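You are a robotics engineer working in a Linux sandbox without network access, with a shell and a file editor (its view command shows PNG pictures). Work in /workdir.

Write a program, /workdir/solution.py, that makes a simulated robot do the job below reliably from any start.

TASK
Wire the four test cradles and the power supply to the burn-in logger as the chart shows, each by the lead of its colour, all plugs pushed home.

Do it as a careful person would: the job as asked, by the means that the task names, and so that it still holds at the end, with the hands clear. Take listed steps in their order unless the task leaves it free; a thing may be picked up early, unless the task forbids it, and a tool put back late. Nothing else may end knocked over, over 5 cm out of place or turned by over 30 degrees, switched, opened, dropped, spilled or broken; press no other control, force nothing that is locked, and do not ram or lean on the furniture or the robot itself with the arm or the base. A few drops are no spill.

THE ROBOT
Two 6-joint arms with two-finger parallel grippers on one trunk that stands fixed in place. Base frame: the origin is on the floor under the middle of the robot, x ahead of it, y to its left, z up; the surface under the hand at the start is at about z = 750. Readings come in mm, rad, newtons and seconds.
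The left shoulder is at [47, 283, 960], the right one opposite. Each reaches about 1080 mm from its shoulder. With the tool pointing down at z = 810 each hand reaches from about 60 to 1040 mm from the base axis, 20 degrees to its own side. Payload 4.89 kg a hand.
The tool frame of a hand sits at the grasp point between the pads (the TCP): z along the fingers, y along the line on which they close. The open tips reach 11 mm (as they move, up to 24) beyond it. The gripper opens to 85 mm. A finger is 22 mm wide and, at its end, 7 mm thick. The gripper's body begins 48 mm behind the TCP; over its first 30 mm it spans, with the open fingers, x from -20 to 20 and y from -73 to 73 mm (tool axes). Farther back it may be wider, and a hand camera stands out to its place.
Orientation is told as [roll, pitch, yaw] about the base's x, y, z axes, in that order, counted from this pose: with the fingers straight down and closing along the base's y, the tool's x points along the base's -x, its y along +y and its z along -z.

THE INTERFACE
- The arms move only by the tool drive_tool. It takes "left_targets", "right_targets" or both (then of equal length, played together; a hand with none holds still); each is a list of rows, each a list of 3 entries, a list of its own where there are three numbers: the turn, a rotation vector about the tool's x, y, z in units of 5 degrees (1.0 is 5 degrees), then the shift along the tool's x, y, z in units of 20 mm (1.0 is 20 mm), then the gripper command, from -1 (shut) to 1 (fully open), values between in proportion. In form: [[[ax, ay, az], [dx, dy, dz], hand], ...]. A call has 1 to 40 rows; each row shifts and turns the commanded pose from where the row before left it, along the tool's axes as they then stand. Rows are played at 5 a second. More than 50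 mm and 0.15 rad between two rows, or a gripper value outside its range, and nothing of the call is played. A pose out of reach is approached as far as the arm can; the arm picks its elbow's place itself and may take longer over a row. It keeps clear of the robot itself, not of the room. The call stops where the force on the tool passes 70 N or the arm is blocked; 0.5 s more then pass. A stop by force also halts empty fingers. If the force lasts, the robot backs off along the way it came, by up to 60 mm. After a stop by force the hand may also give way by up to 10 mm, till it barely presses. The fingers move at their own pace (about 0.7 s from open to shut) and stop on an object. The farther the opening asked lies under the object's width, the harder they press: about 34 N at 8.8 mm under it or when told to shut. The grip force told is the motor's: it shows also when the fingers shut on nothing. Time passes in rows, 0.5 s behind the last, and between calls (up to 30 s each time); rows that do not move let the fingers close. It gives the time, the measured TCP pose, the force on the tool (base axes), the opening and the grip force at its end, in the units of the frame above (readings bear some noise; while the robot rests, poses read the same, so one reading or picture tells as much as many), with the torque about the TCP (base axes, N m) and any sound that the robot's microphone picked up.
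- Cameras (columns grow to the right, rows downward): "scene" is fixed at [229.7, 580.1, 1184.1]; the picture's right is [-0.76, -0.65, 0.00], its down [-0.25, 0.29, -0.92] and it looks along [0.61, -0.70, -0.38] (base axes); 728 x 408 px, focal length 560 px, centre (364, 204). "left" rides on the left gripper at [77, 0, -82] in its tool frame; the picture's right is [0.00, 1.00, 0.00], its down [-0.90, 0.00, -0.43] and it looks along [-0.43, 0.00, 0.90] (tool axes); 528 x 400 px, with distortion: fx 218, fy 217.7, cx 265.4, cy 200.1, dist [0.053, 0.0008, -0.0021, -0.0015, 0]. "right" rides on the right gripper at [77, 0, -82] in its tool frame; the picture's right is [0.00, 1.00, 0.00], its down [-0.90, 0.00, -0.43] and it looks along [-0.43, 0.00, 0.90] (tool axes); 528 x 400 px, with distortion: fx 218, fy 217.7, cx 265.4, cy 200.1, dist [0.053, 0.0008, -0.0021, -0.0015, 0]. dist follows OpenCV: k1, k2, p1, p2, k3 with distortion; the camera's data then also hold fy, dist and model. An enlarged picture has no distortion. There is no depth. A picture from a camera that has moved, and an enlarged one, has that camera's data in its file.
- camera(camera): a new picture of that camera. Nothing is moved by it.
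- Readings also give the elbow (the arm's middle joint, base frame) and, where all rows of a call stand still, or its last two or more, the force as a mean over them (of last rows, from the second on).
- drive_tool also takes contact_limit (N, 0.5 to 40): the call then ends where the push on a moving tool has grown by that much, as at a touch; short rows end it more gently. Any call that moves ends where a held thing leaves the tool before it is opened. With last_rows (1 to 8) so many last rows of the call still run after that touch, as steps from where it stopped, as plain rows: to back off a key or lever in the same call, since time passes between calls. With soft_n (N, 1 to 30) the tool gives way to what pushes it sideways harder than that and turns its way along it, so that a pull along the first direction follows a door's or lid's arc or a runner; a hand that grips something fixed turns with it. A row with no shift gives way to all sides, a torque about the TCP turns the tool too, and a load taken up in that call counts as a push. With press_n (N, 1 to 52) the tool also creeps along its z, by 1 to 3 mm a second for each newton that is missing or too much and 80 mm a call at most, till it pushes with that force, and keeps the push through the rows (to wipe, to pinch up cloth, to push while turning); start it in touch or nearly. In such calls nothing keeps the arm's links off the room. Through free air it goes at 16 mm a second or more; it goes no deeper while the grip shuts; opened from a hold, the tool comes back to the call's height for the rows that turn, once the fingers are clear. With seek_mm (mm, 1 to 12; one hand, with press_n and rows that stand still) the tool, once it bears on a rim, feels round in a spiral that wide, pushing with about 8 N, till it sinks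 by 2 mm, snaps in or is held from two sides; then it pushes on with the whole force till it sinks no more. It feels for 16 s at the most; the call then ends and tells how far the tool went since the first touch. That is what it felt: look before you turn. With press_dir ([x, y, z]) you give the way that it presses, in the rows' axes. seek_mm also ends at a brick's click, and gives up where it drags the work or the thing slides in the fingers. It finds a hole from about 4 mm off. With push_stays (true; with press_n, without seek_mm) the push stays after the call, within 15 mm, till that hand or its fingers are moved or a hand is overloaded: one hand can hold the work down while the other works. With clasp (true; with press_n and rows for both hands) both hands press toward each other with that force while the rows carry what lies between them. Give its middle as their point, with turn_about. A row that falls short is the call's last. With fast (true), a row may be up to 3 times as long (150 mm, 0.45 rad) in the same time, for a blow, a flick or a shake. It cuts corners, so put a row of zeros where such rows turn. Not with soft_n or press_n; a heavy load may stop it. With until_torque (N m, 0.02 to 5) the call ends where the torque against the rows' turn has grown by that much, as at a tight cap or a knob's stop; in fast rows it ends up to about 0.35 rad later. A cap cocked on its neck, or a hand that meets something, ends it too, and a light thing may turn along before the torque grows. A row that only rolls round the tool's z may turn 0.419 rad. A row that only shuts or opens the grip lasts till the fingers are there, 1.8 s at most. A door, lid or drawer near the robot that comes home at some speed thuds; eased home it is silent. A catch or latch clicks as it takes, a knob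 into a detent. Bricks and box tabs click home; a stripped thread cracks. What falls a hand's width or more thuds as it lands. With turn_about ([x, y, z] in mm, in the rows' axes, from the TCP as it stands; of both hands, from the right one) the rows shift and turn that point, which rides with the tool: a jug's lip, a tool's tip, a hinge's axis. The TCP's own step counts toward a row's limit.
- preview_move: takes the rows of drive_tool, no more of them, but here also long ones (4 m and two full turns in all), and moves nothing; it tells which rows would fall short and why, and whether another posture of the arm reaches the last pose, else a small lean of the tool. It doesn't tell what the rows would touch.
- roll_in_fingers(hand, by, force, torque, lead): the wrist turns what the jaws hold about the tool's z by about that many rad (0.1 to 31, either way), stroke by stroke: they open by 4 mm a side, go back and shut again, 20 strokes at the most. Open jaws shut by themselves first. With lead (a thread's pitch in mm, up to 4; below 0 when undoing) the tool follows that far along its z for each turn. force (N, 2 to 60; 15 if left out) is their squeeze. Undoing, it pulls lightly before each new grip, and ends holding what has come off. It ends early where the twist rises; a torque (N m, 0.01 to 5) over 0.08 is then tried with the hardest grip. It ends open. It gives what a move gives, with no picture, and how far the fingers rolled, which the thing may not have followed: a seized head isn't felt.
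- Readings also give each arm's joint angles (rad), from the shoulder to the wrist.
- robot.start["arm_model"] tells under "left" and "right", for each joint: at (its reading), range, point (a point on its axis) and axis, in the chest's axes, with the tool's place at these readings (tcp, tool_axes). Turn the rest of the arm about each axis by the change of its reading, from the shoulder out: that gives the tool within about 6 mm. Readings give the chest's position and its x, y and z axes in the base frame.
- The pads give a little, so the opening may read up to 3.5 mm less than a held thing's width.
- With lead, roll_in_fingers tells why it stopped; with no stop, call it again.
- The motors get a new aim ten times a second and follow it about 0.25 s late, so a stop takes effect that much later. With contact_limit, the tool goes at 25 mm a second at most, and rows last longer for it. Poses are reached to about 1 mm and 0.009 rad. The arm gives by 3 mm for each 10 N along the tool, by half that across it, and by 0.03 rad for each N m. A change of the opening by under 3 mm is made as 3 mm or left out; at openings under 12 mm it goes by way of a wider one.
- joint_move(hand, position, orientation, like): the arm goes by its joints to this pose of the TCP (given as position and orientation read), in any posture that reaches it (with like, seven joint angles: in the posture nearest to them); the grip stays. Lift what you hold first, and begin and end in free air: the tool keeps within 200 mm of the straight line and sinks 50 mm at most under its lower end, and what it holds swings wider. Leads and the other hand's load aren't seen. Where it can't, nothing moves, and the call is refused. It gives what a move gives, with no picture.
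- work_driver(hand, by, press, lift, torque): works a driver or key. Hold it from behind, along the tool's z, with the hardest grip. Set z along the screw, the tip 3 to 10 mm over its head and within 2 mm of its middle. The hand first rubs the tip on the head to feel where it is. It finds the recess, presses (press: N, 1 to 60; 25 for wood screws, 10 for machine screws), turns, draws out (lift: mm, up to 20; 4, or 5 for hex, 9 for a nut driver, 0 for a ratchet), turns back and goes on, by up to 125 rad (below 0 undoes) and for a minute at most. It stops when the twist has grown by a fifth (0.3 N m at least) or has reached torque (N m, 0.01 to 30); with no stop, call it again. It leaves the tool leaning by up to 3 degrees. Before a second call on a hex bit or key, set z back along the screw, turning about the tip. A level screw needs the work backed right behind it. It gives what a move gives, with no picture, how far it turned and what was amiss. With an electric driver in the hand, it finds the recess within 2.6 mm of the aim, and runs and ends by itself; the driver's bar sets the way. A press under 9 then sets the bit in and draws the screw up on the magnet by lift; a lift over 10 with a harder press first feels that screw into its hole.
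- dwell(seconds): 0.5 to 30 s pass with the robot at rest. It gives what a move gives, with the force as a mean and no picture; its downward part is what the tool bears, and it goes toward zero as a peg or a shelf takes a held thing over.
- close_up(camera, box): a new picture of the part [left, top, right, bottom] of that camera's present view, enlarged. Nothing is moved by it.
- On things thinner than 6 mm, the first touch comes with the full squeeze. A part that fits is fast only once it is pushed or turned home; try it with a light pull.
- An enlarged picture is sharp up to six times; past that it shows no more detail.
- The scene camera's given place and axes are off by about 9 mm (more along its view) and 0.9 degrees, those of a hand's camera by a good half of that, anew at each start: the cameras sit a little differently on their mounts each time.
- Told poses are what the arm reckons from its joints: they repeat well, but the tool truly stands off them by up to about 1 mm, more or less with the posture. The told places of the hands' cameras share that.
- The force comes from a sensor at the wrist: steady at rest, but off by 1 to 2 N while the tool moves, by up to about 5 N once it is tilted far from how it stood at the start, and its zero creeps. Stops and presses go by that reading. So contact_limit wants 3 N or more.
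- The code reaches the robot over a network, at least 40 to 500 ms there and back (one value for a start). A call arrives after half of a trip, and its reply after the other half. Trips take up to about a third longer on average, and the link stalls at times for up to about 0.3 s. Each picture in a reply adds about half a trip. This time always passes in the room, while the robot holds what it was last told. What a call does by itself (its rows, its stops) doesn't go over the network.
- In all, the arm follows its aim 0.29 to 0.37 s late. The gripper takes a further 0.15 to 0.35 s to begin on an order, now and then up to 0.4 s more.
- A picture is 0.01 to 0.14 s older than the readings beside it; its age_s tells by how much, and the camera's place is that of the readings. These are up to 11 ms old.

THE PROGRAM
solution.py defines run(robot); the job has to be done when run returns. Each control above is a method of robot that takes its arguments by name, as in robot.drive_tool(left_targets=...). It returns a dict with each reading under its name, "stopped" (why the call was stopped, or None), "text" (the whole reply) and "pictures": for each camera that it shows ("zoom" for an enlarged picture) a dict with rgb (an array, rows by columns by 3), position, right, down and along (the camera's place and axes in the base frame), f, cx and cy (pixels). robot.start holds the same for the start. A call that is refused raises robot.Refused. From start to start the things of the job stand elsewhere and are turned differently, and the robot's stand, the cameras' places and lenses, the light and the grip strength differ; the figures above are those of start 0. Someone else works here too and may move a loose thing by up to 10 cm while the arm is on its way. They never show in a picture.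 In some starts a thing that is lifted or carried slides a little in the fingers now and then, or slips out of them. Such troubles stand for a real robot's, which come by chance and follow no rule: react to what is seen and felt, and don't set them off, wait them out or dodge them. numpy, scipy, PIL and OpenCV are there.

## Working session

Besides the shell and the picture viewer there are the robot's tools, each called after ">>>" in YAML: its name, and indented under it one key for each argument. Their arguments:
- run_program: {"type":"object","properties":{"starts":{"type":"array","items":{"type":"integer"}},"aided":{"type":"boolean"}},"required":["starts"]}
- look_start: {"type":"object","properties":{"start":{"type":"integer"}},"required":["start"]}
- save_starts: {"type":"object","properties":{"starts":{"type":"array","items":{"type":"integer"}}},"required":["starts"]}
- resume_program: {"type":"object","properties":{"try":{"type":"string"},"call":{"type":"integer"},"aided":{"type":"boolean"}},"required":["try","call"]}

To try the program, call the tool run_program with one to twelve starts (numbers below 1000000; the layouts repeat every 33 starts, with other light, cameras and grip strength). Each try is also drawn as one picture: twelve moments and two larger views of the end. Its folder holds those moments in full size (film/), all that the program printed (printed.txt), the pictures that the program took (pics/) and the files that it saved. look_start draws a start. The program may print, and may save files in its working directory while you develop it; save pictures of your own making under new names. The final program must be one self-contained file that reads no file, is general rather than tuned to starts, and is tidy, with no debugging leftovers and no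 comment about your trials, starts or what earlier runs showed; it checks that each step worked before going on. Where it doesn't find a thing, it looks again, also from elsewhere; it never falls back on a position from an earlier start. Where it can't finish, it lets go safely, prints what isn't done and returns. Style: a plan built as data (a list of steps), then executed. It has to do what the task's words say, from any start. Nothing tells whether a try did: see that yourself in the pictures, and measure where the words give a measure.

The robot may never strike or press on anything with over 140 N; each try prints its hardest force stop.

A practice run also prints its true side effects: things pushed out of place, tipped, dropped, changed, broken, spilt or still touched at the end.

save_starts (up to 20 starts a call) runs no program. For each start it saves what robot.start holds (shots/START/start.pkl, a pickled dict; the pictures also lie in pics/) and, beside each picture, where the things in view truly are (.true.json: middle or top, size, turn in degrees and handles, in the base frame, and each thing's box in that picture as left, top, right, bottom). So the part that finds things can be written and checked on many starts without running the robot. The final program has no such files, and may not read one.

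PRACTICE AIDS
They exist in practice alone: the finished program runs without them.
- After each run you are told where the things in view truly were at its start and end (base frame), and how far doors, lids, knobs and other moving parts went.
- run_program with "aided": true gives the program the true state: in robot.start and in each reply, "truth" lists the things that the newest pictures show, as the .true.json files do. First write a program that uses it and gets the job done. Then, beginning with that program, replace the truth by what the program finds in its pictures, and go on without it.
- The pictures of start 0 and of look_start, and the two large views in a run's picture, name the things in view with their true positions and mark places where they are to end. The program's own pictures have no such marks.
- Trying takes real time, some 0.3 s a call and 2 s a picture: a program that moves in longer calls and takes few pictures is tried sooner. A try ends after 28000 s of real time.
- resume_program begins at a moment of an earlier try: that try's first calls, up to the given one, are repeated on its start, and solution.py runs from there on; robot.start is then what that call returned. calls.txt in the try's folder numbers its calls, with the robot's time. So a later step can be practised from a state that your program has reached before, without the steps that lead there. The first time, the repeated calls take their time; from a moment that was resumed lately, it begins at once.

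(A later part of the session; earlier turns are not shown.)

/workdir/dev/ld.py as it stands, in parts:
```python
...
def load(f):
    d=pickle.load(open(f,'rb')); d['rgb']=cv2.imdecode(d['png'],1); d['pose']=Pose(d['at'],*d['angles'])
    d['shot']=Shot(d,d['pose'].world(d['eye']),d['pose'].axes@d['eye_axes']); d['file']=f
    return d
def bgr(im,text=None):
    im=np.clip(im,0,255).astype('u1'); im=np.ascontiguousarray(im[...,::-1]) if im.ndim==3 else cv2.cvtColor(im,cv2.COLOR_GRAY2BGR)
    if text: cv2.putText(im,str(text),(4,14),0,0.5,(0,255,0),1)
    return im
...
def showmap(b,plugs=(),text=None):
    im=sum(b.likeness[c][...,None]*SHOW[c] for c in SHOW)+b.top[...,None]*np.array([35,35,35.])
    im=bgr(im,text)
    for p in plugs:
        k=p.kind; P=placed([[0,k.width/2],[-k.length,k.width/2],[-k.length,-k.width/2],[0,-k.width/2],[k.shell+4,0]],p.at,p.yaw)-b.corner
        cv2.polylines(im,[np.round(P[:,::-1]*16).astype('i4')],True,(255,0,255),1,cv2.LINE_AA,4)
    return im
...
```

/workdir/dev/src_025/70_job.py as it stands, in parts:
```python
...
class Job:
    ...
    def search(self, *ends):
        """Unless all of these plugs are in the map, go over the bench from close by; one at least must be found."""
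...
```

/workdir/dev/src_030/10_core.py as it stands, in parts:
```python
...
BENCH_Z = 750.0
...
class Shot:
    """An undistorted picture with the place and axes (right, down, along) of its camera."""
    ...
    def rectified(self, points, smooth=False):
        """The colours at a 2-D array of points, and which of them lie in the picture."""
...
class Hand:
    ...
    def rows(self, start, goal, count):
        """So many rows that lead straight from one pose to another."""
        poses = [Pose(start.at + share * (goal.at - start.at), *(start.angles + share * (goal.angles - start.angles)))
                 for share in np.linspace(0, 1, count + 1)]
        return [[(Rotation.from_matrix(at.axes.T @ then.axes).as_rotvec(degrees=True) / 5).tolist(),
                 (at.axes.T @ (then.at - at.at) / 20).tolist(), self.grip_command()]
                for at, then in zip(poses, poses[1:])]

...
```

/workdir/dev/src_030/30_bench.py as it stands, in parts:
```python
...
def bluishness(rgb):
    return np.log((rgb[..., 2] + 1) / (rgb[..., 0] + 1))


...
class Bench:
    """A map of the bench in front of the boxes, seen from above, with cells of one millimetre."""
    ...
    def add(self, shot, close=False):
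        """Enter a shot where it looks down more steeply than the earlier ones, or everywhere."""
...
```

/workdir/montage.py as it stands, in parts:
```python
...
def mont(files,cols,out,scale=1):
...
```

>>> run_program:
  starts: [512,513,514,515,516,517,518,519,520,521,522,523]

```text
start 512: the program ran to its end; ended at 766 s after 409 calls; force stops 0; side effects: none; picture: runs/030_start512/film.png
truly, at the start (base frame, mm): black lead middle [803.0, -55.0, 752.0]; round black plug middle [817.0, 167.0, 754.0], turned -4.0 degrees; round black plug middle [789.0, -276.0, 754.0], turned 176.0 degrees; red lead middle [811.0, -181.0, 752.0]; narrow red plug middle [828.0, 39.0, 754.0], turned -4.0 degrees; wide red plug middle [794.0, -402.0, 754.0], turned 176.0 degrees; blue lead middle [732.0, -31.0, 752.0]; narrow blue plug middle [730.0, 190.0, 754.0], turned -1.0 degrees; wide blue plug middle [747.0, -251.0, 754.0], turned -173.0 degrees; yellow lead middle [679.0, -102.0, 752.0]; wide yellow plug middle [619.0, 111.0, 754.0], turned 16.0 degrees; narrow yellow plug middle [739.0, -314.0, 754.0], turned -164.0 degrees; white lead middle [632.0, -213.0, 752.0]; wide white plug middle [623.0, 9.0, 754.0], turned 3.0 degrees; narrow white plug middle [643.0, -433.0, 754.0], turned -177.0 degrees; scroll wheel middle [920.0, 110.0, 830.0], turned to -0.0 degrees (shut 0.0, open 360.0)
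truly, at the end (base frame, mm): black lead middle [757.0, 57.0, 769.0]; round black plug middle [842.0, 210.0, 792.0], turned -90.0 degrees; round black plug middle [842.0, -95.0, 791.0], turned -90.0 degrees; red lead middle [752.0, -36.0, 769.0]; narrow red plug middle [840.0, 110.0, 792.0], turned -90.0 degrees; wide red plug middle [841.0, -178.0, 792.0], turned -90.0 degrees; blue lead middle [730.0, -73.0, 770.0]; narrow blue plug middle [840.0, 5.0, 792.0], turned -90.0 degrees; wide blue plug middle [841.0, -139.0, 792.0], turned -90.0 degrees; yellow lead middle [728.0, -303.0, 769.0]; wide yellow plug middle [841.0, -256.0, 792.0], turned -90.0 degrees; narrow yellow plug middle [840.0, -355.0, 792.0], turned -90.0 degrees; white lead middle [740.0, -334.0, 774.0]; wide white plug middle [841.0, -217.0, 792.0], turned -90.0 degrees; narrow white plug middle [840.0, -460.0, 792.0], turned -90.0 degrees; scroll wheel middle [920.0, 110.0, 830.0], turned to -0.0 degrees (shut 0.0, open 360.0)
truly, parts that move: scroll wheel turns from 0 (shut) to 360 (open) degrees: -0 at the start, -0 to -0 on the way, -0 at the end; right mouse button turns from 0 (shut) to 1 (open) degrees: -0 at the start, -0 to -0 on the way, -0 at the end; left mouse button turns from 0 (shut) to 1 (open) degrees: -0 at the start, -0 to -0 on the way, -0 at the end

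start 513: the program ran to its end; ended at 794 s after 385 calls; force stops 0; side effects: none; picture: runs/030_start513/film.png
truly, at the start (base frame, mm): black lead middle [800.0, 5.0, 752.0]; round black plug middle [779.0, 225.0, 754.0], turned 13.0 degrees; round black plug middle [817.0, -216.0, 754.0], turned -175.0 degrees; red lead middle [789.0, -125.0, 754.0]; narrow red plug middle [763.0, 90.0, 754.0], turned 7.0 degrees; wide red plug middle [791.0, -343.0, 754.0], turned -176.0 degrees; blue lead middle [788.0, -57.0, 752.0]; narrow blue plug middle [777.0, 163.0, 754.0], turned 6.0 degrees; wide blue plug middle [810.0, -276.0, 754.0], turned -166.0 degrees; yellow lead middle [671.0, -110.0, 752.0]; wide yellow plug middle [624.0, 106.0, 754.0], turned 12.0 degrees; narrow yellow plug middle [719.0, -325.0, 754.0], turned -167.0 degrees; white lead middle [666.0, -10.0, 753.0]; wide white plug middle [660.0, 211.0, 754.0], turned 2.0 degrees; narrow white plug middle [677.0, -229.0, 754.0], turned -172.0 degrees; right mouse button middle [929.0, 178.0, 833.0], turned to -0.0 degrees (shut 0.0, open 1.0)
truly, at the end (base frame, mm): black lead middle [757.0, 107.0, 770.0]; round black plug middle [842.0, 260.0, 792.0], turned -90.0 degrees; round black plug middle [842.0, -45.0, 792.0], turned -90.0 degrees; red lead middle [752.0, 14.0, 770.0]; narrow red plug middle [840.0, 159.0, 793.0], turned -90.0 degrees; wide red plug middle [841.0, -128.0, 792.0], turned -90.0 degrees; blue lead middle [730.0, -23.0, 770.0]; narrow blue plug middle [840.0, 54.0, 792.0], turned -90.0 degrees; wide blue plug middle [841.0, -89.0, 792.0], turned -90.0 degrees; yellow lead middle [727.0, -254.0, 769.0]; wide yellow plug middle [841.0,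 -206.0, 792.0], turned -90.0 degrees; narrow yellow plug middle [840.0, -306.0, 792.0], turned -90.0 degrees; white lead middle [740.0, -285.0, 774.0]; wide white plug middle [841.0, -167.0, 792.0], turned -90.0 degrees; narrow white plug middle [840.0, -410.0, 792.0], turned -90.0 degrees; scroll wheel middle [920.0, -305.0, 830.0], turned to -0.0 degrees (shut 0.0, open 360.0)
truly, parts that move: right mouse button turns from 0 (shut) to 1 (open) degrees: -0 at the start, -0 to -0 on the way, -0 at the end; scroll wheel turns from 0 (shut) to 360 (open) degrees: -0 at the start, -0 to -0 on the way, -0 at the end; left mouse button turns from 0 (shut) to 1 (open) degrees: -0 at the start, -0 to -0 on the way, -0 at the end

start 514: the program ran to its end; ended at 706 s after 387 calls; force stops 0; side effects: none; picture: runs/030_start514/film.png
truly, at the start (base frame, mm): black lead middle [825.0, 73.0, 752.0]; round black plug middle [828.0, 295.0, 754.0], turned -1.0 degrees; round black plug middle [823.0, -149.0, 754.0], turned 179.0 degrees; red lead middle [781.0, -92.0, 752.0]; narrow red plug middle [780.0, 128.0, 754.0], turned 0.0 degrees; wide red plug middle [782.0, -314.0, 754.0], turned -180.0 degrees; blue lead middle [741.0, 113.0, 752.0]; narrow blue plug middle [731.0, 333.0, 754.0], turned 3.0 degrees; wide blue plug middle [751.0, -108.0, 754.0], turned -177.0 degrees; yellow lead middle [699.0, -65.0, 752.0]; wide yellow plug middle [653.0, 152.0, 754.0], turned 12.0 degrees; narrow yellow plug middle [743.0, -281.0, 754.0], turned -168.0 degrees; white lead middle [721.0, 15.0, 752.0]; wide white plug middle [706.0, 236.0, 754.0], turned 3.0 degrees; narrow white plug middle [752.0, -203.0, 754.0], turned -168.0 degrees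; scroll wheel middle [921.0, 260.0, 830.0], turned to -0.0 degrees (shut 0.0, open 360.0)
truly, at the end (base frame, mm): black lead middle [757.0, 207.0, 769.0]; round black plug middle [842.0, 360.0, 792.0], turned -90.0 degrees; round black plug middle [842.0, 55.0, 792.0], turned -90.0 degrees; red lead middle [752.0, 114.0, 769.0]; narrow red plug middle [840.0, 260.0, 792.0], turned -90.0 degrees; wide red plug middle [841.0, -28.0, 792.0], turned -90.0 degrees; blue lead middle [730.0, 77.0, 769.0]; narrow blue plug middle [840.0, 154.0, 792.0], turned -90.0 degrees; wide blue plug middle [841.0, 10.0, 792.0], turned -90.0 degrees; yellow lead middle [727.0, -151.0, 771.0]; wide yellow plug middle [841.0, -106.0, 792.0], turned -90.0 degrees; narrow yellow plug middle [840.0, -205.0, 792.0], turned -90.0 degrees; white lead middle [741.0, -187.0, 770.0]; wide white plug middle [841.0, -67.0, 792.0], turned -90.0 degrees; narrow white plug middle [840.0, -310.0, 792.0], turned -90.0 degrees; scroll wheel middle [921.0, 260.0, 830.0], turned to -0.0 degrees (shut 0.0, open 360.0)
truly, parts that move: scroll wheel turns from 0 (shut) to 360 (open) degrees: -0 at the start, -0 to -0 on the way, -0 at the end; right mouse button turns from 0 (shut) to 1 (open) degrees: -0 at the start, -0 to -0 on the way, -0 at the end; left mouse button turns from 0 (shut) to 1 (open) degrees: -0 at the start, -0 to -0 on the way, -0 at the end

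start 515: the program ran to its end; ended at 818 s after 406 calls; force stops 0; side effects: none; picture: runs/030_start515/film.png
truly, at the start (base frame, mm): black lead middle [804.0, 22.0, 752.0]; round black plug middle [775.0, 242.0, 754.0], turned 8.0 degrees; round black plug middle [834.0, -197.0, 754.0], turned -172.0 degrees; red lead middle [768.0, -115.0, 752.0]; narrow red plug middle [758.0, 105.0, 754.0], turned 3.0 degrees; wide red plug middle [778.0, -336.0, 754.0], turned -177.0 degrees; blue lead middle [732.0, -33.0, 752.0]; narrow blue plug middle [726.0, 188.0, 754.0], turned 1.0 degrees; wide blue plug middle [737.0, -254.0, 754.0], turned -179.0 degrees; yellow lead middle [677.0, -163.0, 752.0]; wide yellow plug middle [627.0, 52.0, 754.0], turned 7.0 degrees; narrow yellow plug middle [740.0, -374.0, 754.0], turned -165.0 degrees; white lead middle [673.0, -118.0, 753.0]; wide white plug middle [710.0, 100.0, 754.0], turned -7.0 degrees; narrow white plug middle [652.0, -336.0, 754.0], turned 173.0 degrees; scroll wheel middle [920.0, -305.0, 830.0], turned to -0.0 degrees (shut 0.0, open 360.0)
truly, at the end (base frame, mm): black lead middle [757.0, 107.0, 769.0]; round black plug middle [842.0, 260.0, 792.0], turned -90.0 degrees; round black plug middle [842.0, -45.0, 792.0], turned -90.0 degrees; red lead middle [752.0, 14.0, 769.0]; narrow red plug middle [840.0, 159.0, 792.0], turned -90.0 degrees; wide red plug middle [841.0, -128.0, 792.0], turned -90.0 degrees; blue lead middle [730.0, -23.0, 770.0]; narrow blue plug middle [840.0, 54.0, 792.0], turned -90.0 degrees; wide blue plug middle [841.0, -89.0, 792.0], turned -90.0 degrees; yellow lead middle [727.0, -254.0, 769.0]; wide yellow plug middle [841.0, -206.0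, 792.0], turned -90.0 degrees; narrow yellow plug middle [840.0, -306.0, 792.0], turned -90.0 degrees; white lead middle [740.0, -285.0, 775.0]; wide white plug middle [841.0, -167.0, 792.0], turned -90.0 degrees; narrow white plug middle [840.0, -410.0, 793.0], turned -90.0 degrees; scroll wheel middle [920.0, -305.0, 830.0], turned to -0.0 degrees (shut 0.0, open 360.0)
truly, parts that move: scroll wheel turns from 0 (shut) to 360 (open) degrees: -0 at the start, -0 to -0 on the way, -0 at the end; right mouse button turns from 0 (shut) to 1 (open) degrees: -0 at the start, -0 to -0 on the way, -0 at the end; left mouse button turns from 0 (shut) to 1 (open) degrees: -0 at the start, -0 to -0 on the way, -0 at the end; yellow thumb button slides from 0 (shut) to 1 (open) mm: -0 at the start, -0 to -0 on the way, -0 at the end

start 516: the program ran to its end; ended at 1053 s after 547 calls; force stops 0; side effects: none; picture: runs/030_start516/film.png
truly, at the start (base frame, mm): black lead middle [851.0, -118.0, 752.0]; round black plug middle [851.0, 102.0, 754.0], turned -2.0 degrees; round black plug middle [859.0, -338.0, 754.0], turned 179.0 degrees; red lead middle [837.0, -223.0, 753.0]; narrow red plug middle [874.0, -7.0, 754.0], turned -11.0 degrees; wide red plug middle [804.0, -442.0, 754.0], turned 171.0 degrees; blue lead middle [729.0, -163.0, 752.0]; narrow blue plug middle [668.0, 48.0, 754.0], turned 17.0 degrees; wide blue plug middle [797.0, -374.0, 754.0], turned -163.0 degrees; yellow lead middle [763.0, -233.0, 754.0]; wide yellow plug middle [762.0, -19.0, 754.0], turned 14.0 degrees; narrow yellow plug middle [728.0, -447.0, 754.0], turned 178.0 degrees; white lead middle [798.0, -35.0, 752.0]; wide white plug middle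 [837.0, 181.0, 754.0], turned -15.0 degrees; narrow white plug middle [721.0, -236.0, 755.0], turned 143.0 degrees; scroll wheel middle [970.0, -355.0, 830.0], turned to -0.0 degrees (shut 0.0, open 360.0)
truly, at the end (base frame, mm): black lead middle [806.0, 55.0, 771.0]; round black plug middle [892.0, 210.0, 792.0], turned -90.0 degrees; round black plug middle [892.0, -95.0, 792.0], turned -90.0 degrees; red lead middle [803.0, -35.0, 767.0]; narrow red plug middle [890.0, 109.0, 792.0], turned -88.0 degrees; wide red plug middle [891.0, -178.0, 792.0], turned -90.0 degrees; blue lead middle [780.0, -73.0, 770.0]; narrow blue plug middle [890.0, 4.0, 792.0], turned -90.0 degrees; wide blue plug middle [891.0, -139.0, 792.0], turned -90.0 degrees; yellow lead middle [777.0, -302.0, 770.0]; wide yellow plug middle [891.0, -256.0, 791.0], turned -90.0 degrees; narrow yellow plug middle [890.0, -356.0, 792.0], turned -90.0 degrees; white lead middle [791.0, -335.0, 769.0]; wide white plug middle [891.0, -217.0, 792.0], turned -90.0 degrees; narrow white plug middle [890.0, -461.0, 792.0], turned -90.0 degrees; scroll wheel middle [970.0, -355.0, 830.0], turned to -0.0 degrees (shut 0.0, open 360.0)
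truly, parts that move: scroll wheel turns from 0 (shut) to 360 (open) degrees: -0 at the start, -0 to -0 on the way, -0 at the end; right mouse button turns from 0 (shut) to 1 (open) degrees: -0 at the start, -0 to -0 on the way, -0 at the end; left mouse button turns from 0 (shut) to 1 (open) degrees: -0 at the start, -0 to -0 on the way, -0 at the end; yellow thumb button slides from 0 (shut) to 1 (open) mm: -0 at the start, -0 to -0 on the way, -0 at the end
setback with the red lead: an arm was held up on its way
setback with the red lead: an arm was held up on its way
setback with the red lead: an arm was held up on its way
setback with the red lead: an arm was held up on its way
setback with the red lead: an arm was held up on its way
setback with the red lead: an arm was held up on its way
setback with the red lead: an arm was held up on its way
setback with the red lead: an arm was held up on its way

start 517: the program ran to its end; ended at 729 s after 395 calls; force stops 0; side effects: none; picture: runs/030_start517/film.png
truly, at the start (base frame, mm): black lead middle [802.0, 18.0, 752.0]; round black plug middle [810.0, 240.0, 754.0], turned -2.0 degrees; round black plug middle [795.0, -204.0, 754.0], turned 178.0 degrees; red lead middle [819.0, -85.0, 752.0]; narrow red plug middle [820.0, 135.0, 754.0], turned 0.0 degrees; wide red plug middle [817.0, -306.0, 754.0], turned 180.0 degrees; blue lead middle [747.0, 18.0, 752.0]; narrow blue plug middle [747.0, 239.0, 754.0], turned 0.0 degrees; wide blue plug middle [746.0, -203.0, 754.0], turned 180.0 degrees; yellow lead middle [682.0, -138.0, 753.0]; wide yellow plug middle [717.0, 80.0, 754.0], turned -7.0 degrees; narrow yellow plug middle [658.0, -355.0, 754.0], turned -177.0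 degrees; white lead middle [674.0, -71.0, 752.0]; wide white plug middle [680.0, 149.0, 754.0], turned 0.0 degrees; narrow white plug middle [682.0, -289.0, 754.0], turned 178.0 degrees; scroll wheel middle [920.0, -360.0, 830.0], turned to -0.0 degrees (shut 0.0, open 360.0)
truly, at the end (base frame, mm): black lead middle [758.0, 157.0, 770.0]; round black plug middle [842.0, 310.0, 792.0], turned -90.0 degrees; round black plug middle [842.0, 5.0, 792.0], turned -90.0 degrees; red lead middle [752.0, 64.0, 769.0]; narrow red plug middle [840.0, 209.0, 792.0], turned -90.0 degrees; wide red plug middle [841.0, -78.0, 792.0], turned -90.0 degrees; blue lead middle [730.0, 27.0, 770.0]; narrow blue plug middle [840.0, 105.0, 792.0], turned -90.0 degrees; wide blue plug middle [841.0, -39.0, 792.0], turned -90.0 degrees; yellow lead middle [727.0, -202.0, 770.0]; wide yellow plug middle [841.0, -156.0, 792.0], turned -90.0 degrees; narrow yellow plug middle [840.0, -255.0, 791.0], turned -90.0 degrees; white lead middle [741.0, -238.0, 770.0]; wide white plug middle [841.0, -117.0, 792.0], turned -90.0 degrees; narrow white plug middle [840.0, -360.0, 792.0], turned -90.0 degrees; scroll wheel middle [921.0, 210.0, 830.0], turned to -0.0 degrees (shut 0.0, open 360.0)
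truly, parts that move: scroll wheel turns from 0 (shut) to 360 (open) degrees: -0 at the start, -0 to -0 on the way, -0 at the end; right mouse button turns from 0 (shut) to 1 (open) degrees: -0 at the start, -0 to -0 on the way, -0 at the end; left mouse button turns from 0 (shut) to 1 (open) degrees: -0 at the start, -0 to -0 on the way, -0 at the end; yellow thumb button slides from 0 (shut) to 1 (open) mm: -0 at the start, -0 to -0 on the way, -0 at the end

start 518: the program ran to its end; ended at 839 s after 382 calls; force stops 0; side effects: none; picture: runs/030_start518/film.png
truly, at the start (base frame, mm): black lead middle [807.0, 88.0, 752.0]; round black plug middle [807.0, 310.0, 754.0], turned 0.0 degrees; round black plug middle [807.0, -134.0, 754.0], turned -180.0 degrees; red lead middle [783.0, -27.0, 752.0]; narrow red plug middle [768.0, 192.0, 754.0], turned 4.0 degrees; wide red plug middle [797.0, -248.0, 754.0], turned -176.0 degrees; blue lead middle [748.0, 38.0, 752.0]; narrow blue plug middle [746.0, 258.0, 754.0], turned 0.0 degrees; wide blue plug middle [749.0, -183.0, 754.0], turned -180.0 degrees; yellow lead middle [710.0, -35.0, 752.0]; wide yellow plug middle [708.0, 187.0, 757.0], turned 2.0 degrees; narrow yellow plug middle [712.0, -255.0, 754.0], turned -179.0 degrees; white lead middle [694.0, 39.0, 752.0]; wide white plug middle [704.0, 260.0, 754.0], turned -3.0 degrees; narrow white plug middle [684.0, -181.0, 754.0], turned 177.0 degrees; scroll wheel middle [920.0, 260.0, 830.0], turned to -0.0 degrees (shut 0.0, open 360.0)
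truly, at the end (base frame, mm): black lead middle [757.0, 207.0, 769.0]; round black plug middle [842.0, 360.0, 792.0], turned -90.0 degrees; round black plug middle [842.0, 55.0, 792.0], turned -90.0 degrees; red lead middle [752.0, 115.0, 769.0]; narrow red plug middle [840.0, 260.0, 792.0], turned -90.0 degrees; wide red plug middle [841.0, -28.0, 792.0], turned -90.0 degrees; blue lead middle [730.0, 77.0, 770.0]; narrow blue plug middle [840.0, 155.0, 792.0], turned -90.0 degrees; wide blue plug middle [841.0, 11.0, 792.0], turned -90.0 degrees; yellow lead middle [727.0, -151.0, 771.0]; wide yellow plug middle [841.0, -106.0, 792.0], turned -90.0 degrees; narrow yellow plug middle [840.0, -205.0, 792.0], turned -90.0 degrees; white lead middle [741.0, -187.0, 770.0]; wide white plug middle [841.0, -67.0, 792.0], turned -90.0 degrees; narrow white plug middle [840.0, -310.0, 792.0], turned -90.0 degrees; scroll wheel middle [920.0, 260.0, 830.0], turned to -0.0 degrees (shut 0.0, open 360.0)
truly, parts that move: scroll wheel turns from 0 (shut) to 360 (open) degrees: -0 at the start, -0 to -0 on the way, -0 at the end; right mouse button turns from 0 (shut) to 1 (open) degrees: -0 at the start, -0 to -0 on the way, -0 at the end; left mouse button turns from 0 (shut) to 1 (open) degrees: -0 at the start, -0 to -0 on the way, -0 at the end; yellow thumb button slides from 0 (shut) to 1 (open) mm: -0 at the start, -0 to -0 on the way, -0 at the end

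start 519: the program ran to its end; ended at 2842 s after 1969 calls; force stops 0; side effects: none; picture: runs/030_start519/film.png
truly, at the start (base frame, mm): black lead middle [805.0, 123.0, 753.0]; round black plug middle [805.0, 345.0, 754.0], turned 0.0 degrees; round black plug middle [824.0, -97.0, 755.0], turned -167.0 degrees; red lead middle [810.0, 42.0, 752.0]; narrow red plug middle [818.0, 262.0, 754.0], turned -2.0 degrees; wide red plug middle [799.0, -180.0, 754.0], turned 178.0 degrees; blue lead middle [730.0, 71.0, 752.0]; narrow blue plug middle [713.0, 290.0, 754.0], turned 4.0 degrees; wide blue plug middle [745.0, -150.0, 754.0], turned -176.0 degrees; yellow lead middle [709.0, -165.0, 752.0]; wide yellow plug middle [717.0, 56.0, 754.0], turned -2.0 degrees; narrow yellow plug middle [701.0, -385.0, 754.0], turned 178.0 degrees; white lead middle [670.0, 105.0, 752.0]; wide white plug middle [653.0, 326.0, 754.0], turned 4.0 degrees; narrow white plug middle [688.0, -115.0, 754.0], turned -176.0 degrees; scroll wheel middle [920.0, -205.0, 830.0], turned to -0.0 degrees (shut 0.0, open 360.0)
truly, at the end (base frame, mm): black lead middle [761.0, 212.0, 768.0]; round black plug middle [842.0, 360.0, 792.0], turned -90.0 degrees; round black plug middle [842.0, 55.0, 791.0], turned -90.0 degrees; red lead middle [750.0, 114.0, 773.0]; narrow red plug middle [840.0, 260.0, 792.0], turned -90.0 degrees; wide red plug middle [841.0, -28.0, 792.0], turned -90.0 degrees; blue lead middle [730.0, 81.0, 770.0]; narrow blue plug middle [840.0, 155.0, 792.0], turned -90.0 degrees; wide blue plug middle [841.0, 10.0, 792.0], turned -90.0 degrees; yellow lead middle [719.0, -140.0, 763.0]; wide yellow plug middle [717.0, 49.0, 755.0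], turned -2.0 degrees; narrow yellow plug middle [840.0, -205.0, 792.0], turned -90.0 degrees; white lead middle [702.0, -221.0, 763.0]; wide white plug middle [667.0, -23.0, 754.0], turned 3.0 degrees; narrow white plug middle [840.0, -311.0, 792.0], turned -89.0 degrees; scroll wheel middle [920.0, -205.0, 830.0], turned to -0.0 degrees (shut 0.0, open 360.0)
truly, parts that move: scroll wheel turns from 0 (shut) to 360 (open) degrees: -0 at the start, -0 to -0 on the way, -0 at the end; right mouse button turns from 0 (shut) to 1 (open) degrees: -0 at the start, -0 to -0 on the way, -0 at the end; left mouse button turns from 0 (shut) to 1 (open) degrees: -0 at the start, -0 to -0 on the way, -0 at the end; yellow thumb button slides from 0 (shut) to 1 (open) mm: -0 at the start, -0 to -0 on the way, -0 at the end
 the yellow lead: a plug was not found
setback with the white lead: a plug was not found
setback with the white lead: a plug was not found
setback with the white lead: a plug was not found
setback with the white lead: a plug was not found
setback with the black lead: the plug is not where it was
setback with the black lead: the plug is not where it was
setback with the black lead: the plug is not where it was
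setback with the black lead: the plug is not where it was
setback with the yellow lead: a plug was not found
setback with the yellow lead: a plug was not found
setback with the yellow lead: a plug was not found
setback with the yellow lead: a plug was not found
setback with the white lead: a plug was not found
setback with the white lead: a plug was not found
setback with the white lead: a plug was not found
setback with the white lead: a plug was not found
setback with the black lead: the plug is not where it was
setback with the black lead: the plug is not where it was
setback with the black lead: the plug is not where it was
setback with the black lead: the plug is not where it was
setback with the black lead: the plug is not where it was
setback with the white lead: a plug was not found
setback with the white lead: a plug was not found
setback with the white lead: a plug was not found
setback with the white lead: a plug was not found
setback with the white lead: a plug was not found
setback with the yellow lead: a plug was not found
setback with the yellow lead: a plug was not found
setback with the yellow lead: a plug was not found
setback with the yellow lead: a plug was not found
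setback with the yellow lead: a plug was not found
setback with the white lead: a plug was not found
setback with the yellow lead: a plug was not found
setback with the yellow lead: a plug was not found
setback with the yellow lead: a plug was not found
setback with the yellow lead: a plug was not found
setback with the yellow lead: a plug was not found
setback with the white lead: a plug was not found
setback with the white lead: a plug was not found
setback with the white lead: a plug was not found
setback with the white lead: a plug was not found
setback with the yellow lead: a plug was not found
setback with the yellow lead: a plug was not found
setback with the white lead: a plug was not found
setback with the white lead: a plug was not found
not done: a wide plug of the yellow lead is not in its socket
not done: a wide plug of the white lead is not in its socket

start 520: the program ran to its end; ended at 695 s after 380 calls; force stops 0; side effects: none; picture: runs/030_start520/film.png
truly, at the start (base frame, mm): black lead middle [810.0, -39.0, 752.0]; round black plug middle [820.0, 183.0, 754.0], turned -3.0 degrees; round black plug middle [799.0, -260.0, 754.0], turned 177.0 degrees; red lead middle [759.0, -146.0, 752.0]; narrow red plug middle [761.0, 74.0, 754.0], turned -1.0 degrees; wide red plug middle [755.0, -367.0, 754.0], turned 179.0 degrees; blue lead middle [734.0, -77.0, 752.0]; narrow blue plug middle [726.0, 143.0, 754.0], turned 2.0 degrees; wide blue plug middle [741.0, -299.0, 754.0], turned -178.0 degrees; yellow lead middle [686.0, -177.0, 753.0]; wide yellow plug middle [708.0, 41.0, 754.0], turned -8.0 degrees; narrow yellow plug middle [652.0, -394.0, 754.0], turned 176.0 degrees; white lead middle [660.0, -164.0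, 752.0]; wide white plug middle [639.0, 54.0, 754.0], turned 7.0 degrees; narrow white plug middle [686.0, -379.0, 754.0], turned 175.0 degrees; scroll wheel middle [920.0, -410.0, 830.0], turned to -0.0 degrees (shut 0.0, open 360.0)
truly, at the end (base frame, mm): black lead middle [757.0, 107.0, 769.0]; round black plug middle [842.0, 260.0, 792.0], turned -90.0 degrees; round black plug middle [842.0, -45.0, 792.0], turned -90.0 degrees; red lead middle [752.0, 14.0, 769.0]; narrow red plug middle [840.0, 160.0, 792.0], turned -90.0 degrees; wide red plug middle [841.0, -128.0, 792.0], turned -90.0 degrees; blue lead middle [730.0, -23.0, 770.0]; narrow blue plug middle [840.0, 55.0, 792.0], turned -90.0 degrees; wide blue plug middle [841.0, -89.0, 792.0], turned -90.0 degrees; yellow lead middle [727.0, -251.0, 771.0]; wide yellow plug middle [841.0, -206.0, 792.0], turned -90.0 degrees; narrow yellow plug middle [840.0, -305.0, 792.0], turned -90.0 degrees; white lead middle [741.0, -287.0, 770.0]; wide white plug middle [841.0, -167.0, 792.0], turned -90.0 degrees; narrow white plug middle [840.0, -410.0, 792.0], turned -90.0 degrees; scroll wheel middle [920.0, -305.0, 830.0], turned to -0.0 degrees (shut 0.0, open 360.0)
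truly, parts that move: scroll wheel turns from 0 (shut) to 360 (open) degrees: -0 at the start, -0 to -0 on the way, -0 at the end; right mouse button turns from 0 (shut) to 1 (open) degrees: -0 at the start, -0 to -0 on the way, -0 at the end; left mouse button turns from 0 (shut) to 1 (open) degrees: -0 at the start, -0 to -0 on the way, -0 at the end; yellow thumb button slides from 0 (shut) to 1 (open) mm: -0 at the start, -0 to -0 on the way, -0 at the end

start 521: the program ran to its end; ended at 902 s after 455 calls; force stops 0; side effects: none; picture: runs/030_start521/film.png
truly, at the start (base frame, mm): black lead middle [799.0, 25.0, 754.0]; round black plug middle [799.0, 247.0, 754.0], turned 0.0 degrees; round black plug middle [827.0, -192.0, 754.0], turned -163.0 degrees; red lead middle [798.0, -164.0, 753.0]; narrow red plug middle [820.0, 54.0, 755.0], turned -8.0 degrees; wide red plug middle [780.0, -384.0, 754.0], turned 175.0 degrees; blue lead middle [804.0, -51.0, 754.0]; narrow blue plug middle [820.0, 168.0, 754.0], turned -4.0 degrees; wide blue plug middle [818.0, -268.0, 755.0], turned -163.0 degrees; yellow lead middle [726.0, -74.0, 752.0]; wide yellow plug middle [720.0, 147.0, 754.0], turned 2.0 degrees; narrow yellow plug middle [733.0, -295.0, 754.0], turned -178.0 degrees; white lead middle [689.0, 85.0, 752.0]; wide white plug middle [736.0, 301.0, 754.0], turned -12.0 degrees; narrow white plug middle [643.0, -131.0, 754.0], turned 168.0 degrees; scroll wheel middle [920.0, 210.0, 830.0], turned to -0.0 degrees (shut 0.0, open 360.0)
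truly, at the end (base frame, mm): black lead middle [757.0, 157.0, 769.0]; round black plug middle [842.0, 310.0, 792.0], turned -90.0 degrees; round black plug middle [842.0, 5.0, 792.0], turned -90.0 degrees; red lead middle [752.0, 65.0, 769.0]; narrow red plug middle [840.0, 210.0, 792.0], turned -90.0 degrees; wide red plug middle [841.0, -78.0, 792.0], turned -90.0 degrees; blue lead middle [730.0, 27.0, 770.0]; narrow blue plug middle [840.0, 105.0, 792.0], turned -90.0 degrees; wide blue plug middle [841.0, -39.0, 792.0], turned -90.0 degrees; yellow lead middle [727.0, -201.0, 771.0]; wide yellow plug middle [841.0, -156.0, 792.0], turned -90.0 degrees; narrow yellow plug middle [840.0, -255.0, 792.0], turned -90.0 degrees; white lead middle [741.0, -237.0, 769.0]; wide white plug middle [841.0, -117.0, 792.0], turned -90.0 degrees; narrow white plug middle [840.0, -360.0, 791.0], turned -90.0 degrees; scroll wheel middle [920.0, -255.0, 830.0], turned to -0.0 degrees (shut 0.0, open 360.0)
truly, parts that move: scroll wheel turns from 0 (shut) to 360 (open) degrees: -0 at the start, -0 to -0 on the way, -0 at the end; right mouse button turns from 0 (shut) to 1 (open) degrees: -0 at the start, -0 to -0 on the way, -0 at the end; left mouse button turns from 0 (shut) to 1 (open) degrees: -0 at the start, -0 to -0 on the way, -0 at the end

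start 522: the program ran to its end; ended at 859 s after 408 calls; force stops 0; side effects: none; picture: runs/030_start522/film.png
truly, at the start (base frame, mm): black lead middle [785.0, 64.0, 752.0]; round black plug middle [776.0, 286.0, 754.0], turned 2.0 degrees; round black plug middle [793.0, -157.0, 754.0], turned -178.0 degrees; red lead middle [760.0, -89.0, 752.0]; narrow red plug middle [766.0, 131.0, 754.0], turned -2.0 degrees; wide red plug middle [754.0, -310.0, 754.0], turned 178.0 degrees; blue lead middle [746.0, 45.0, 752.0]; narrow blue plug middle [747.0, 265.0, 754.0], turned 0.0 degrees; wide blue plug middle [745.0, -176.0, 754.0], turned 180.0 degrees; yellow lead middle [817.0, -33.0, 752.0]; wide yellow plug middle [823.0, 189.0, 754.0], turned -2.0 degrees; narrow yellow plug middle [810.0, -253.0, 754.0], turned 178.0 degrees; white lead middle [667.0, 77.0, 752.0]; wide white plug middle [699.0, 296.0, 754.0], turned -8.0 degrees; narrow white plug middle [636.0, -142.0, 754.0], turned 172.0 degrees; right mouse button middle [929.0, 228.0, 833.0], turned to -0.0 degrees (shut 0.0, open 1.0)
truly, at the end (base frame, mm): black lead middle [757.0, 157.0, 769.0]; round black plug middle [842.0, 310.0, 791.0], turned -90.0 degrees; round black plug middle [842.0, 5.0, 791.0], turned -90.0 degrees; red lead middle [752.0, 64.0, 769.0]; narrow red plug middle [840.0, 209.0, 792.0], turned -90.0 degrees; wide red plug middle [841.0, -78.0, 792.0], turned -90.0 degrees; blue lead middle [730.0, 27.0, 770.0]; narrow blue plug middle [840.0, 104.0, 792.0], turned -90.0 degrees; wide blue plug middle [841.0, -39.0, 792.0], turned -90.0 degrees; yellow lead middle [727.0, -202.0, 771.0]; wide yellow plug middle [841.0, -156.0,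 792.0], turned -90.0 degrees; narrow yellow plug middle [840.0, -256.0, 792.0], turned -90.0 degrees; white lead middle [741.0, -238.0, 770.0]; wide white plug middle [841.0, -117.0, 792.0], turned -90.0 degrees; narrow white plug middle [840.0, -360.0, 792.0], turned -90.0 degrees; scroll wheel middle [921.0, 210.0, 830.0], turned to -0.0 degrees (shut 0.0, open 360.0)
truly, parts that move: right mouse button turns from 0 (shut) to 1 (open) degrees: -0 at the start, -0 to -0 on the way, -0 at the end; scroll wheel turns from 0 (shut) to 360 (open) degrees: -0 at the start, -0 to -0 on the way, -0 at the end; left mouse button turns from 0 (shut) to 1 (open) degrees: -0 at the start, -0 to -0 on the way, -0 at the end; yellow thumb button slides from 0 (shut) to 1 (open) mm: -0 at the start, -0 to -0 on the way, -0 at the end

start 523: the program ran to its end; ended at 695 s after 383 calls; force stops 0; side effects: none; picture: runs/030_start523/film.png
truly, at the start (base frame, mm): black lead middle [794.0, -37.0, 752.0]; round black plug middle [797.0, 177.0, 754.0], turned -14.0 degrees; round black plug middle [825.0, -253.0, 754.0], turned 177.0 degrees; red lead middle [788.0, -123.0, 753.0]; narrow red plug middle [820.0, 93.0, 754.0], turned -14.0 degrees; wide red plug middle [779.0, -343.0, 754.0], turned 172.0 degrees; blue lead middle [747.0, -30.0, 752.0]; narrow blue plug middle [752.0, 190.0, 754.0], turned -1.0 degrees; wide blue plug middle [741.0, -251.0, 754.0], turned 179.0 degrees; yellow lead middle [690.0, -241.0, 752.0]; wide yellow plug middle [707.0, -21.0, 754.0], turned -4.0 degrees; narrow yellow plug middle [674.0, -461.0, 754.0], turned 176.0 degrees; white lead middle [678.0, -190.0, 753.0]; wide white plug middle [631.0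, 25.0, 754.0], turned 14.0 degrees; narrow white plug middle [735.0, -402.0, 754.0], turned -170.0 degrees; scroll wheel middle [920.0, 110.0, 830.0], turned to -0.0 degrees (shut 0.0, open 360.0)
truly, at the end (base frame, mm): black lead middle [757.0, 58.0, 769.0]; round black plug middle [842.0, 210.0, 792.0], turned -90.0 degrees; round black plug middle [842.0, -95.0, 792.0], turned -90.0 degrees; red lead middle [752.0, -36.0, 769.0]; narrow red plug middle [840.0, 110.0, 792.0], turned -90.0 degrees; wide red plug middle [841.0, -178.0, 792.0], turned -90.0 degrees; blue lead middle [730.0, -73.0, 770.0]; narrow blue plug middle [840.0, 5.0, 792.0], turned -90.0 degrees; wide blue plug middle [841.0, -139.0, 792.0], turned -90.0 degrees; yellow lead middle [728.0, -303.0, 769.0]; wide yellow plug middle [841.0, -256.0, 792.0], turned -90.0 degrees; narrow yellow plug middle [840.0, -355.0, 792.0], turned -90.0 degrees; white lead middle [740.0, -334.0, 773.0]; wide white plug middle [841.0, -217.0, 792.0], turned -90.0 degrees; narrow white plug middle [840.0, -460.0, 792.0], turned -90.0 degrees; scroll wheel middle [920.0, -355.0, 830.0], turned to -0.0 degrees (shut 0.0, open 360.0)
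truly, parts that move: scroll wheel turns from 0 (shut) to 360 (open) degrees: -0 at the start, -0 to -0 on the way, -0 at the end; right mouse button turns from 0 (shut) to 1 (open) degrees: -0 at the start, -0 to -0 on the way, -0 at the end; left mouse button turns from 0 (shut) to 1 (open) degrees: -0 at the start, -0 to -0 on the way, -0 at the end
```

```bash
cd /workdir; uniq -c runs/030_start519/printed.txt | head -14; ls runs/030_start519/pics | head -40 | tr '\n' ' '; ls runs/030_start519/pics | wc -l; cat montage.py
```

```text
      3 setback with the black lead: the plug is not where it was
      4 setback with the yellow lead: a plug was not found
      3 setback with the white lead: a plug was not found
      4 setback with the black lead: the plug is not where it was
      4 setback with the yellow lead: a plug was not found
      4 setback with the white lead: a plug was not found
      4 setback with the black lead: the plug is not where it was
      4 setback with the yellow lead: a plug was not found
      4 setback with the white lead: a plug was not found
      5 setback with the black lead: the plug is not where it was
      5 setback with the white lead: a plug was not found
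      5 setback with the yellow lead: a plug was not found
      1 setback with the white lead: a plug was not found
      5 setback with the yellow lead: a plug was not found
000_left.json 000_left.png 000_right.json 000_right.png 000_scene.json 000_scene.png 003_zoom.json 003_zoom.png 004_zoom.json 004_zoom.png 008_zoom.json 008_zoom.png 009_zoom.json 009_zoom.png 012_zoom.json 012_zoom.png 014_zoom.json 014_zoom.png 015_zoom.json 015_zoom.png 018_zoom.json 018_zoom.png 019_zoom.json 019_zoom.png 022_zoom.json 022_zoom.png 023_zoom.json 023_zoom.png 027_zoom.json 027_zoom.png 029_zoom.json 029_zoom.png 030_zoom.json 030_zoom.png 031_zoom.json 031_zoom.png 032_zoom.json 032_zoom.png 035_zoom.json 035_zoom.png 2236
import sys,cv2,numpy as np
def mont(files,cols,out,scale=1):
    ims=[cv2.imread(f) if isinstance(f,str) else f for f in files]
    if scale!=1: ims=[cv2.resize(i,None,fx=scale,fy=scale,interpolation=cv2.INTER_CUBIC if scale>1 else cv2.INTER_AREA) for i in ims]
    h=max(i.shape[0] for i in ims);w=max(i.shape[1] for i in ims)
    rows=(len(ims)+cols-1)//cols
    M=np.zeros((rows*h,cols*w,3),np.uint8)
    for k,i in enumerate(ims):
        if i.ndim==2: i=cv2.cvtColor(i,cv2.COLOR_GRAY2BGR)
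        M[k//cols*h:k//cols*h+i.shape[0],k%cols*w:k%cols*w+i.shape[1]]=i
    cv2.imwrite(out,M)
if __name__=='__main__':
    mont(sys.argv[4:],int(sys.argv[2]),sys.argv[1],float(sys.argv[3]))
```

View /workdir/runs/030_start519/film.png

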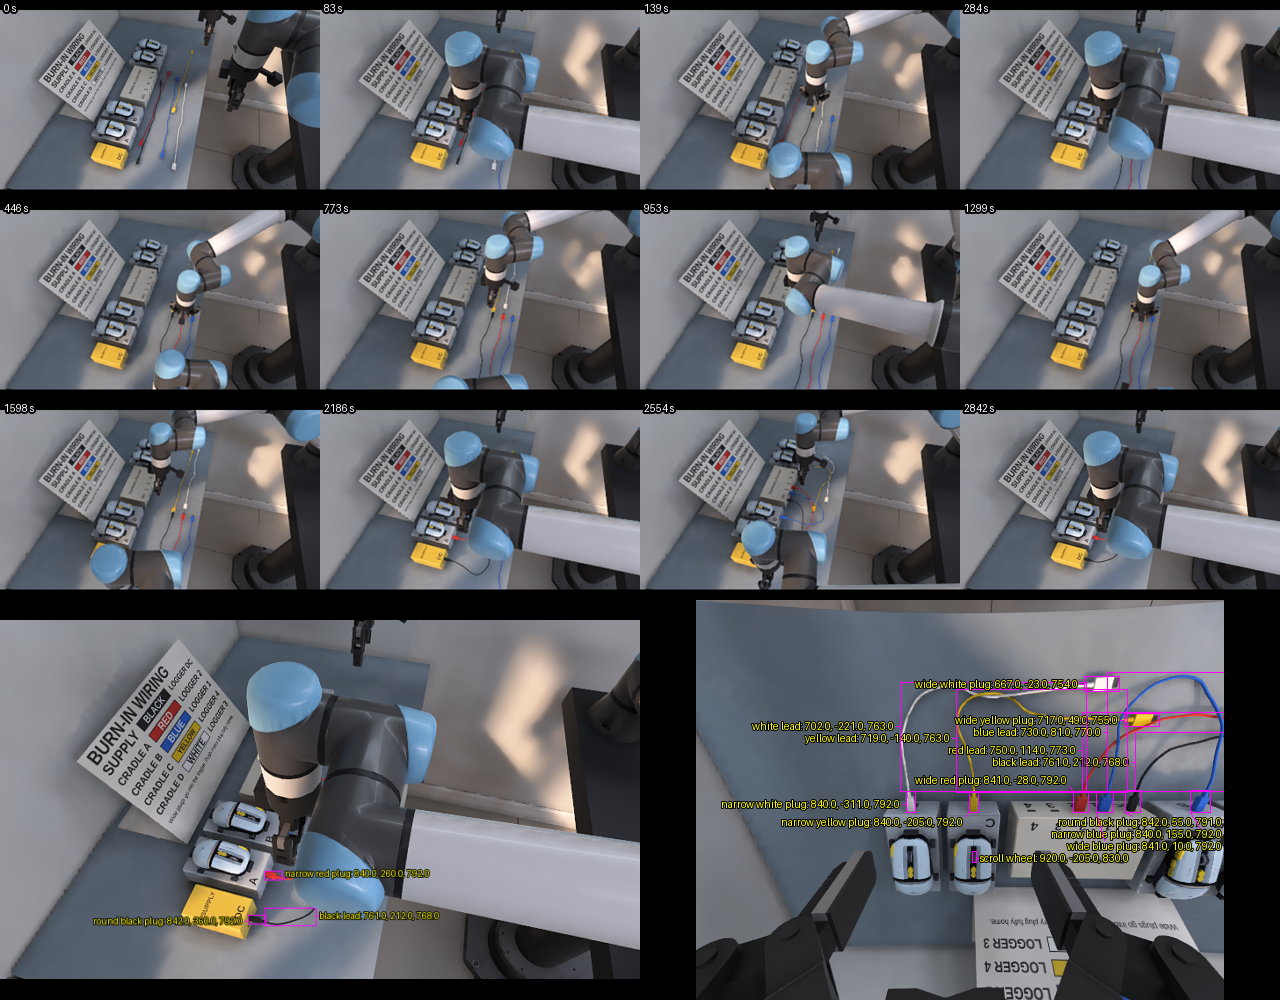

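```bash
cd /workdir; cat runs/030_start519/pics/029_zoom.json | tr -d ' \n' | cut -c1-400; echo; cat > dev/raw.py <<'EOF'
exec(open('/workdir/dev/ld.py').read())
import json
def rawshot(run,n):
    m=json.load(open('%s/pics/%03d_zoom.json'%(run,n))); m['rgb']=cv2.imread('%s/pics/%03d_zoom.png'%(run,n))[...,::-1]
    return Shot(m,np.array(m['position']),np.array([m['right'],m['down'],m['along']]).T)
EOF
python - <<'EOF'
exec(open('/workdir/dev/raw.py').read())
run='runs/030_start519'
S=[rawshot(run,n) for n in (29,30,31,32)]
b=Bench(855,25)
for s in S: b.add(s)
pts=np.dstack([b.cells,np.full(b.top.shape,BENCH_Z+4.5)])
im=np.zeros((*b.top.shape,3),np.float32)
for s in S:
    rgb,seen=s.rectified(pts); im[seen]=rgb[seen]
mont([bgr(im[::-1,::-1]),showmap(b)[::-1,::-1],bgr(np.clip(128+bluishness(im)*300,0,255)[::-1,::-1])],1,'v/a.png')
print([ (im[150,k].round(),round(float(bluishness(im)[150,k]),2)) for k in range(100,1200,150)])
EOF
```

```text
{"position":[677.6,280.3,1118.7],"right":[0.0033,1.0,-0.0042],"down":[0.9018,-0.0011,0.4322],"along":[0.4322,-0.0052,-0.9018],"f":450.9,"cx":445.3,"cy":366.1,"age_s":0.092}

[(array([ 95., 106., 120.], dtype=float32), 0.23), (array([106., 107., 105.], dtype=float32), -0.0), (array([ 92., 102., 115.], dtype=float32), 0.22), (array([168., 165., 163.], dtype=float32), -0.03), (array([180., 186., 193.], dtype=float32), 0.07), (array([123., 141., 164.], dtype=float32), 0.28), (array([142., 159., 177.], dtype=float32), 0.22), (array([189., 194., 204.], dtype=float32), 0.08)]
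```

View /workdir/v/a.png

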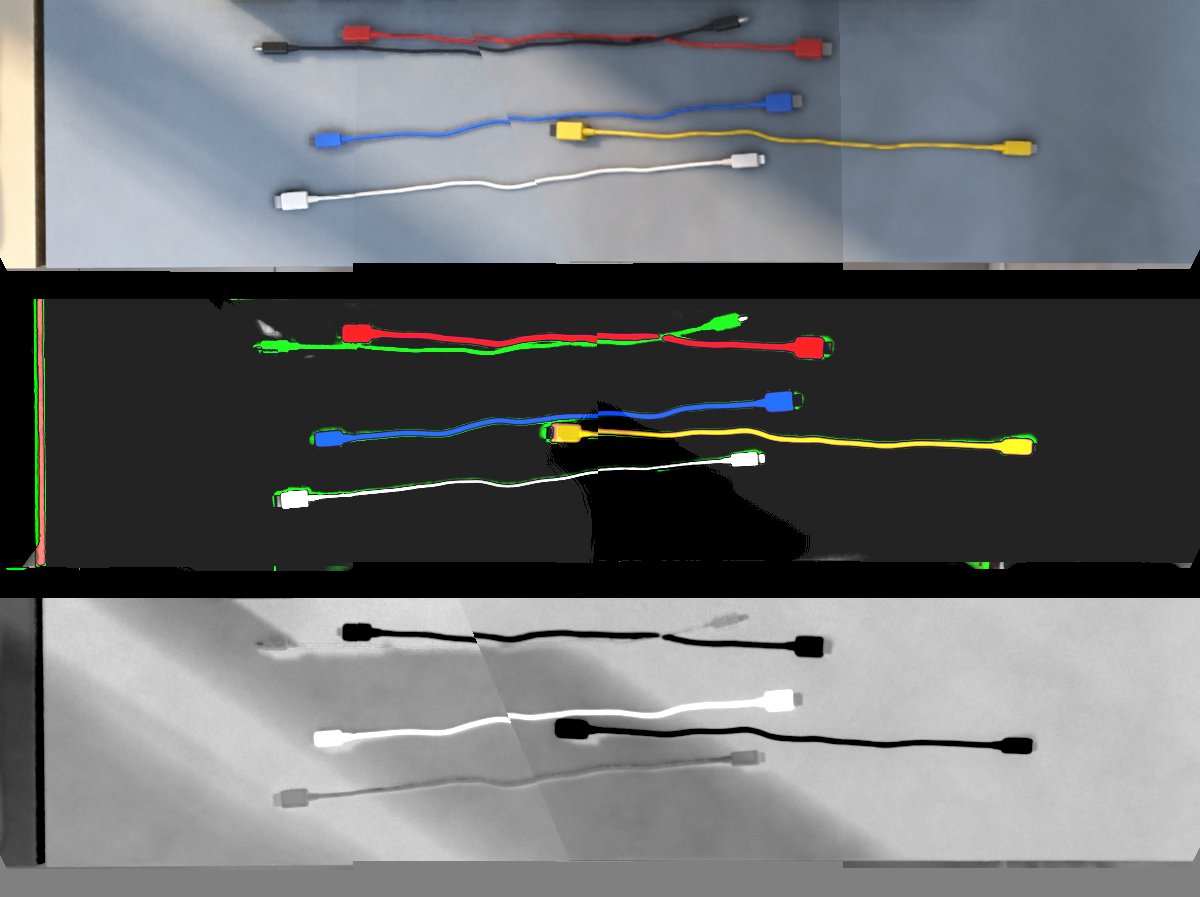

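```bash
cd /workdir; cat > dev/extent.py <<'EOF'
exec(open('/workdir/dev/ld.py').read())
import re
out=[]
for run in sorted(glob.glob('runs/02[12]_*')+glob.glob('runs/019_*')):
    fs=sorted(glob.glob(run+'/p*_survey_?.pk'),key=lambda f:int(re.search(r'/p(\d+)_',f)[1]))[:4]
    if len(fs)<4: continue
    ds=[load(f) for f in fs]; mid=np.mean([d['shot'].eye for d in ds],0); face=50*round((mid[0]+170)/50)+5; middle=25*round(mid[1]/25)
    b=Bench(face,middle)
    for d in ds: b.add(d['shot'])
    cols=np.flatnonzero(b.top[80:250].mean(0)>0.5); rows=np.flatnonzero(b.top[:,200:1000].mean(1)>0.5)
    out.append((face,middle,cols[0]-600,cols[-1]-600,300-rows[0]))
a=np.array(out); print(len(a)); print('right',np.percentile(a[:,2],[0,10,50,90,100]),'left',np.percentile(a[:,3],[0,10,50,90,100]),'front',np.percentile(a[:,4],[0,10,50,90,100]))
for m in sorted(set(a[:,1])): print(m,a[a[:,1]==m][:,2:].T.tolist())
EOF
python dev/extent.py; sed -n 30,135p runs/030_start519/calls.txt | awk '{printf "%s%s ", $1, ($4=="close_up"?"P":"")}'
```

```text
36
right [-600. -600. -600. -600. -600.] left [554. 555. 556. 557. 558.] front [268. 269. 270. 271. 271.]
-125 [[-600, -600, -600, -600], [556, 556, 556, 555], [269, 270, 269, 269]]
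-75 [[-600, -600, -600, -600, -600, -600, -600, -600, -600], [557, 555, 555, 556, 555, 555, 555, 556, 554], [269, 271, 270, 271, 270, 271, 270, 269, 268]]
-25 [[-600, -600, -600, -600, -600, -600, -600, -600, -600, -600, -600, -600, -600, -600, -600, -600, -600], [557, 557, 556, 557, 555, 555, 556, 556, 556, 555, 556, 556, 555, 555, 557, 555, 556], [270, 268, 269, 269, 270, 271, 270, 269, 271, 271, 270, 269, 269, 270, 270, 269, 271]]
25 [[-600, -600, -600, -600], [555, 556, 558, 555], [270, 269, 268, 271]]
75 [[-600, -600], [556, 555], [270, 271]]
30P 31 32 33 34 35 36 37 38 39 40 41 42 43 44 45 46P 47P 48P 49P 50 51P 52P 53 54 55 56 57 58 59 60 61 62 63 64 65 66 67 68 69 70 71 72 73 74P 75P 76P 77P 78 79P 80P 81 82P 83P 84P 85P 86 87P 88P 89 90 91 92 93 94 95 96 97 98 99 100 101 102 103 104P 105P 106P 107P 108 109P 110P 111 112P 113P 114P 115P 116 117P 118P 119 120P 121P 122P 123P 124 125P 126P 127 128 129 130 131 132 133 134 135 
```

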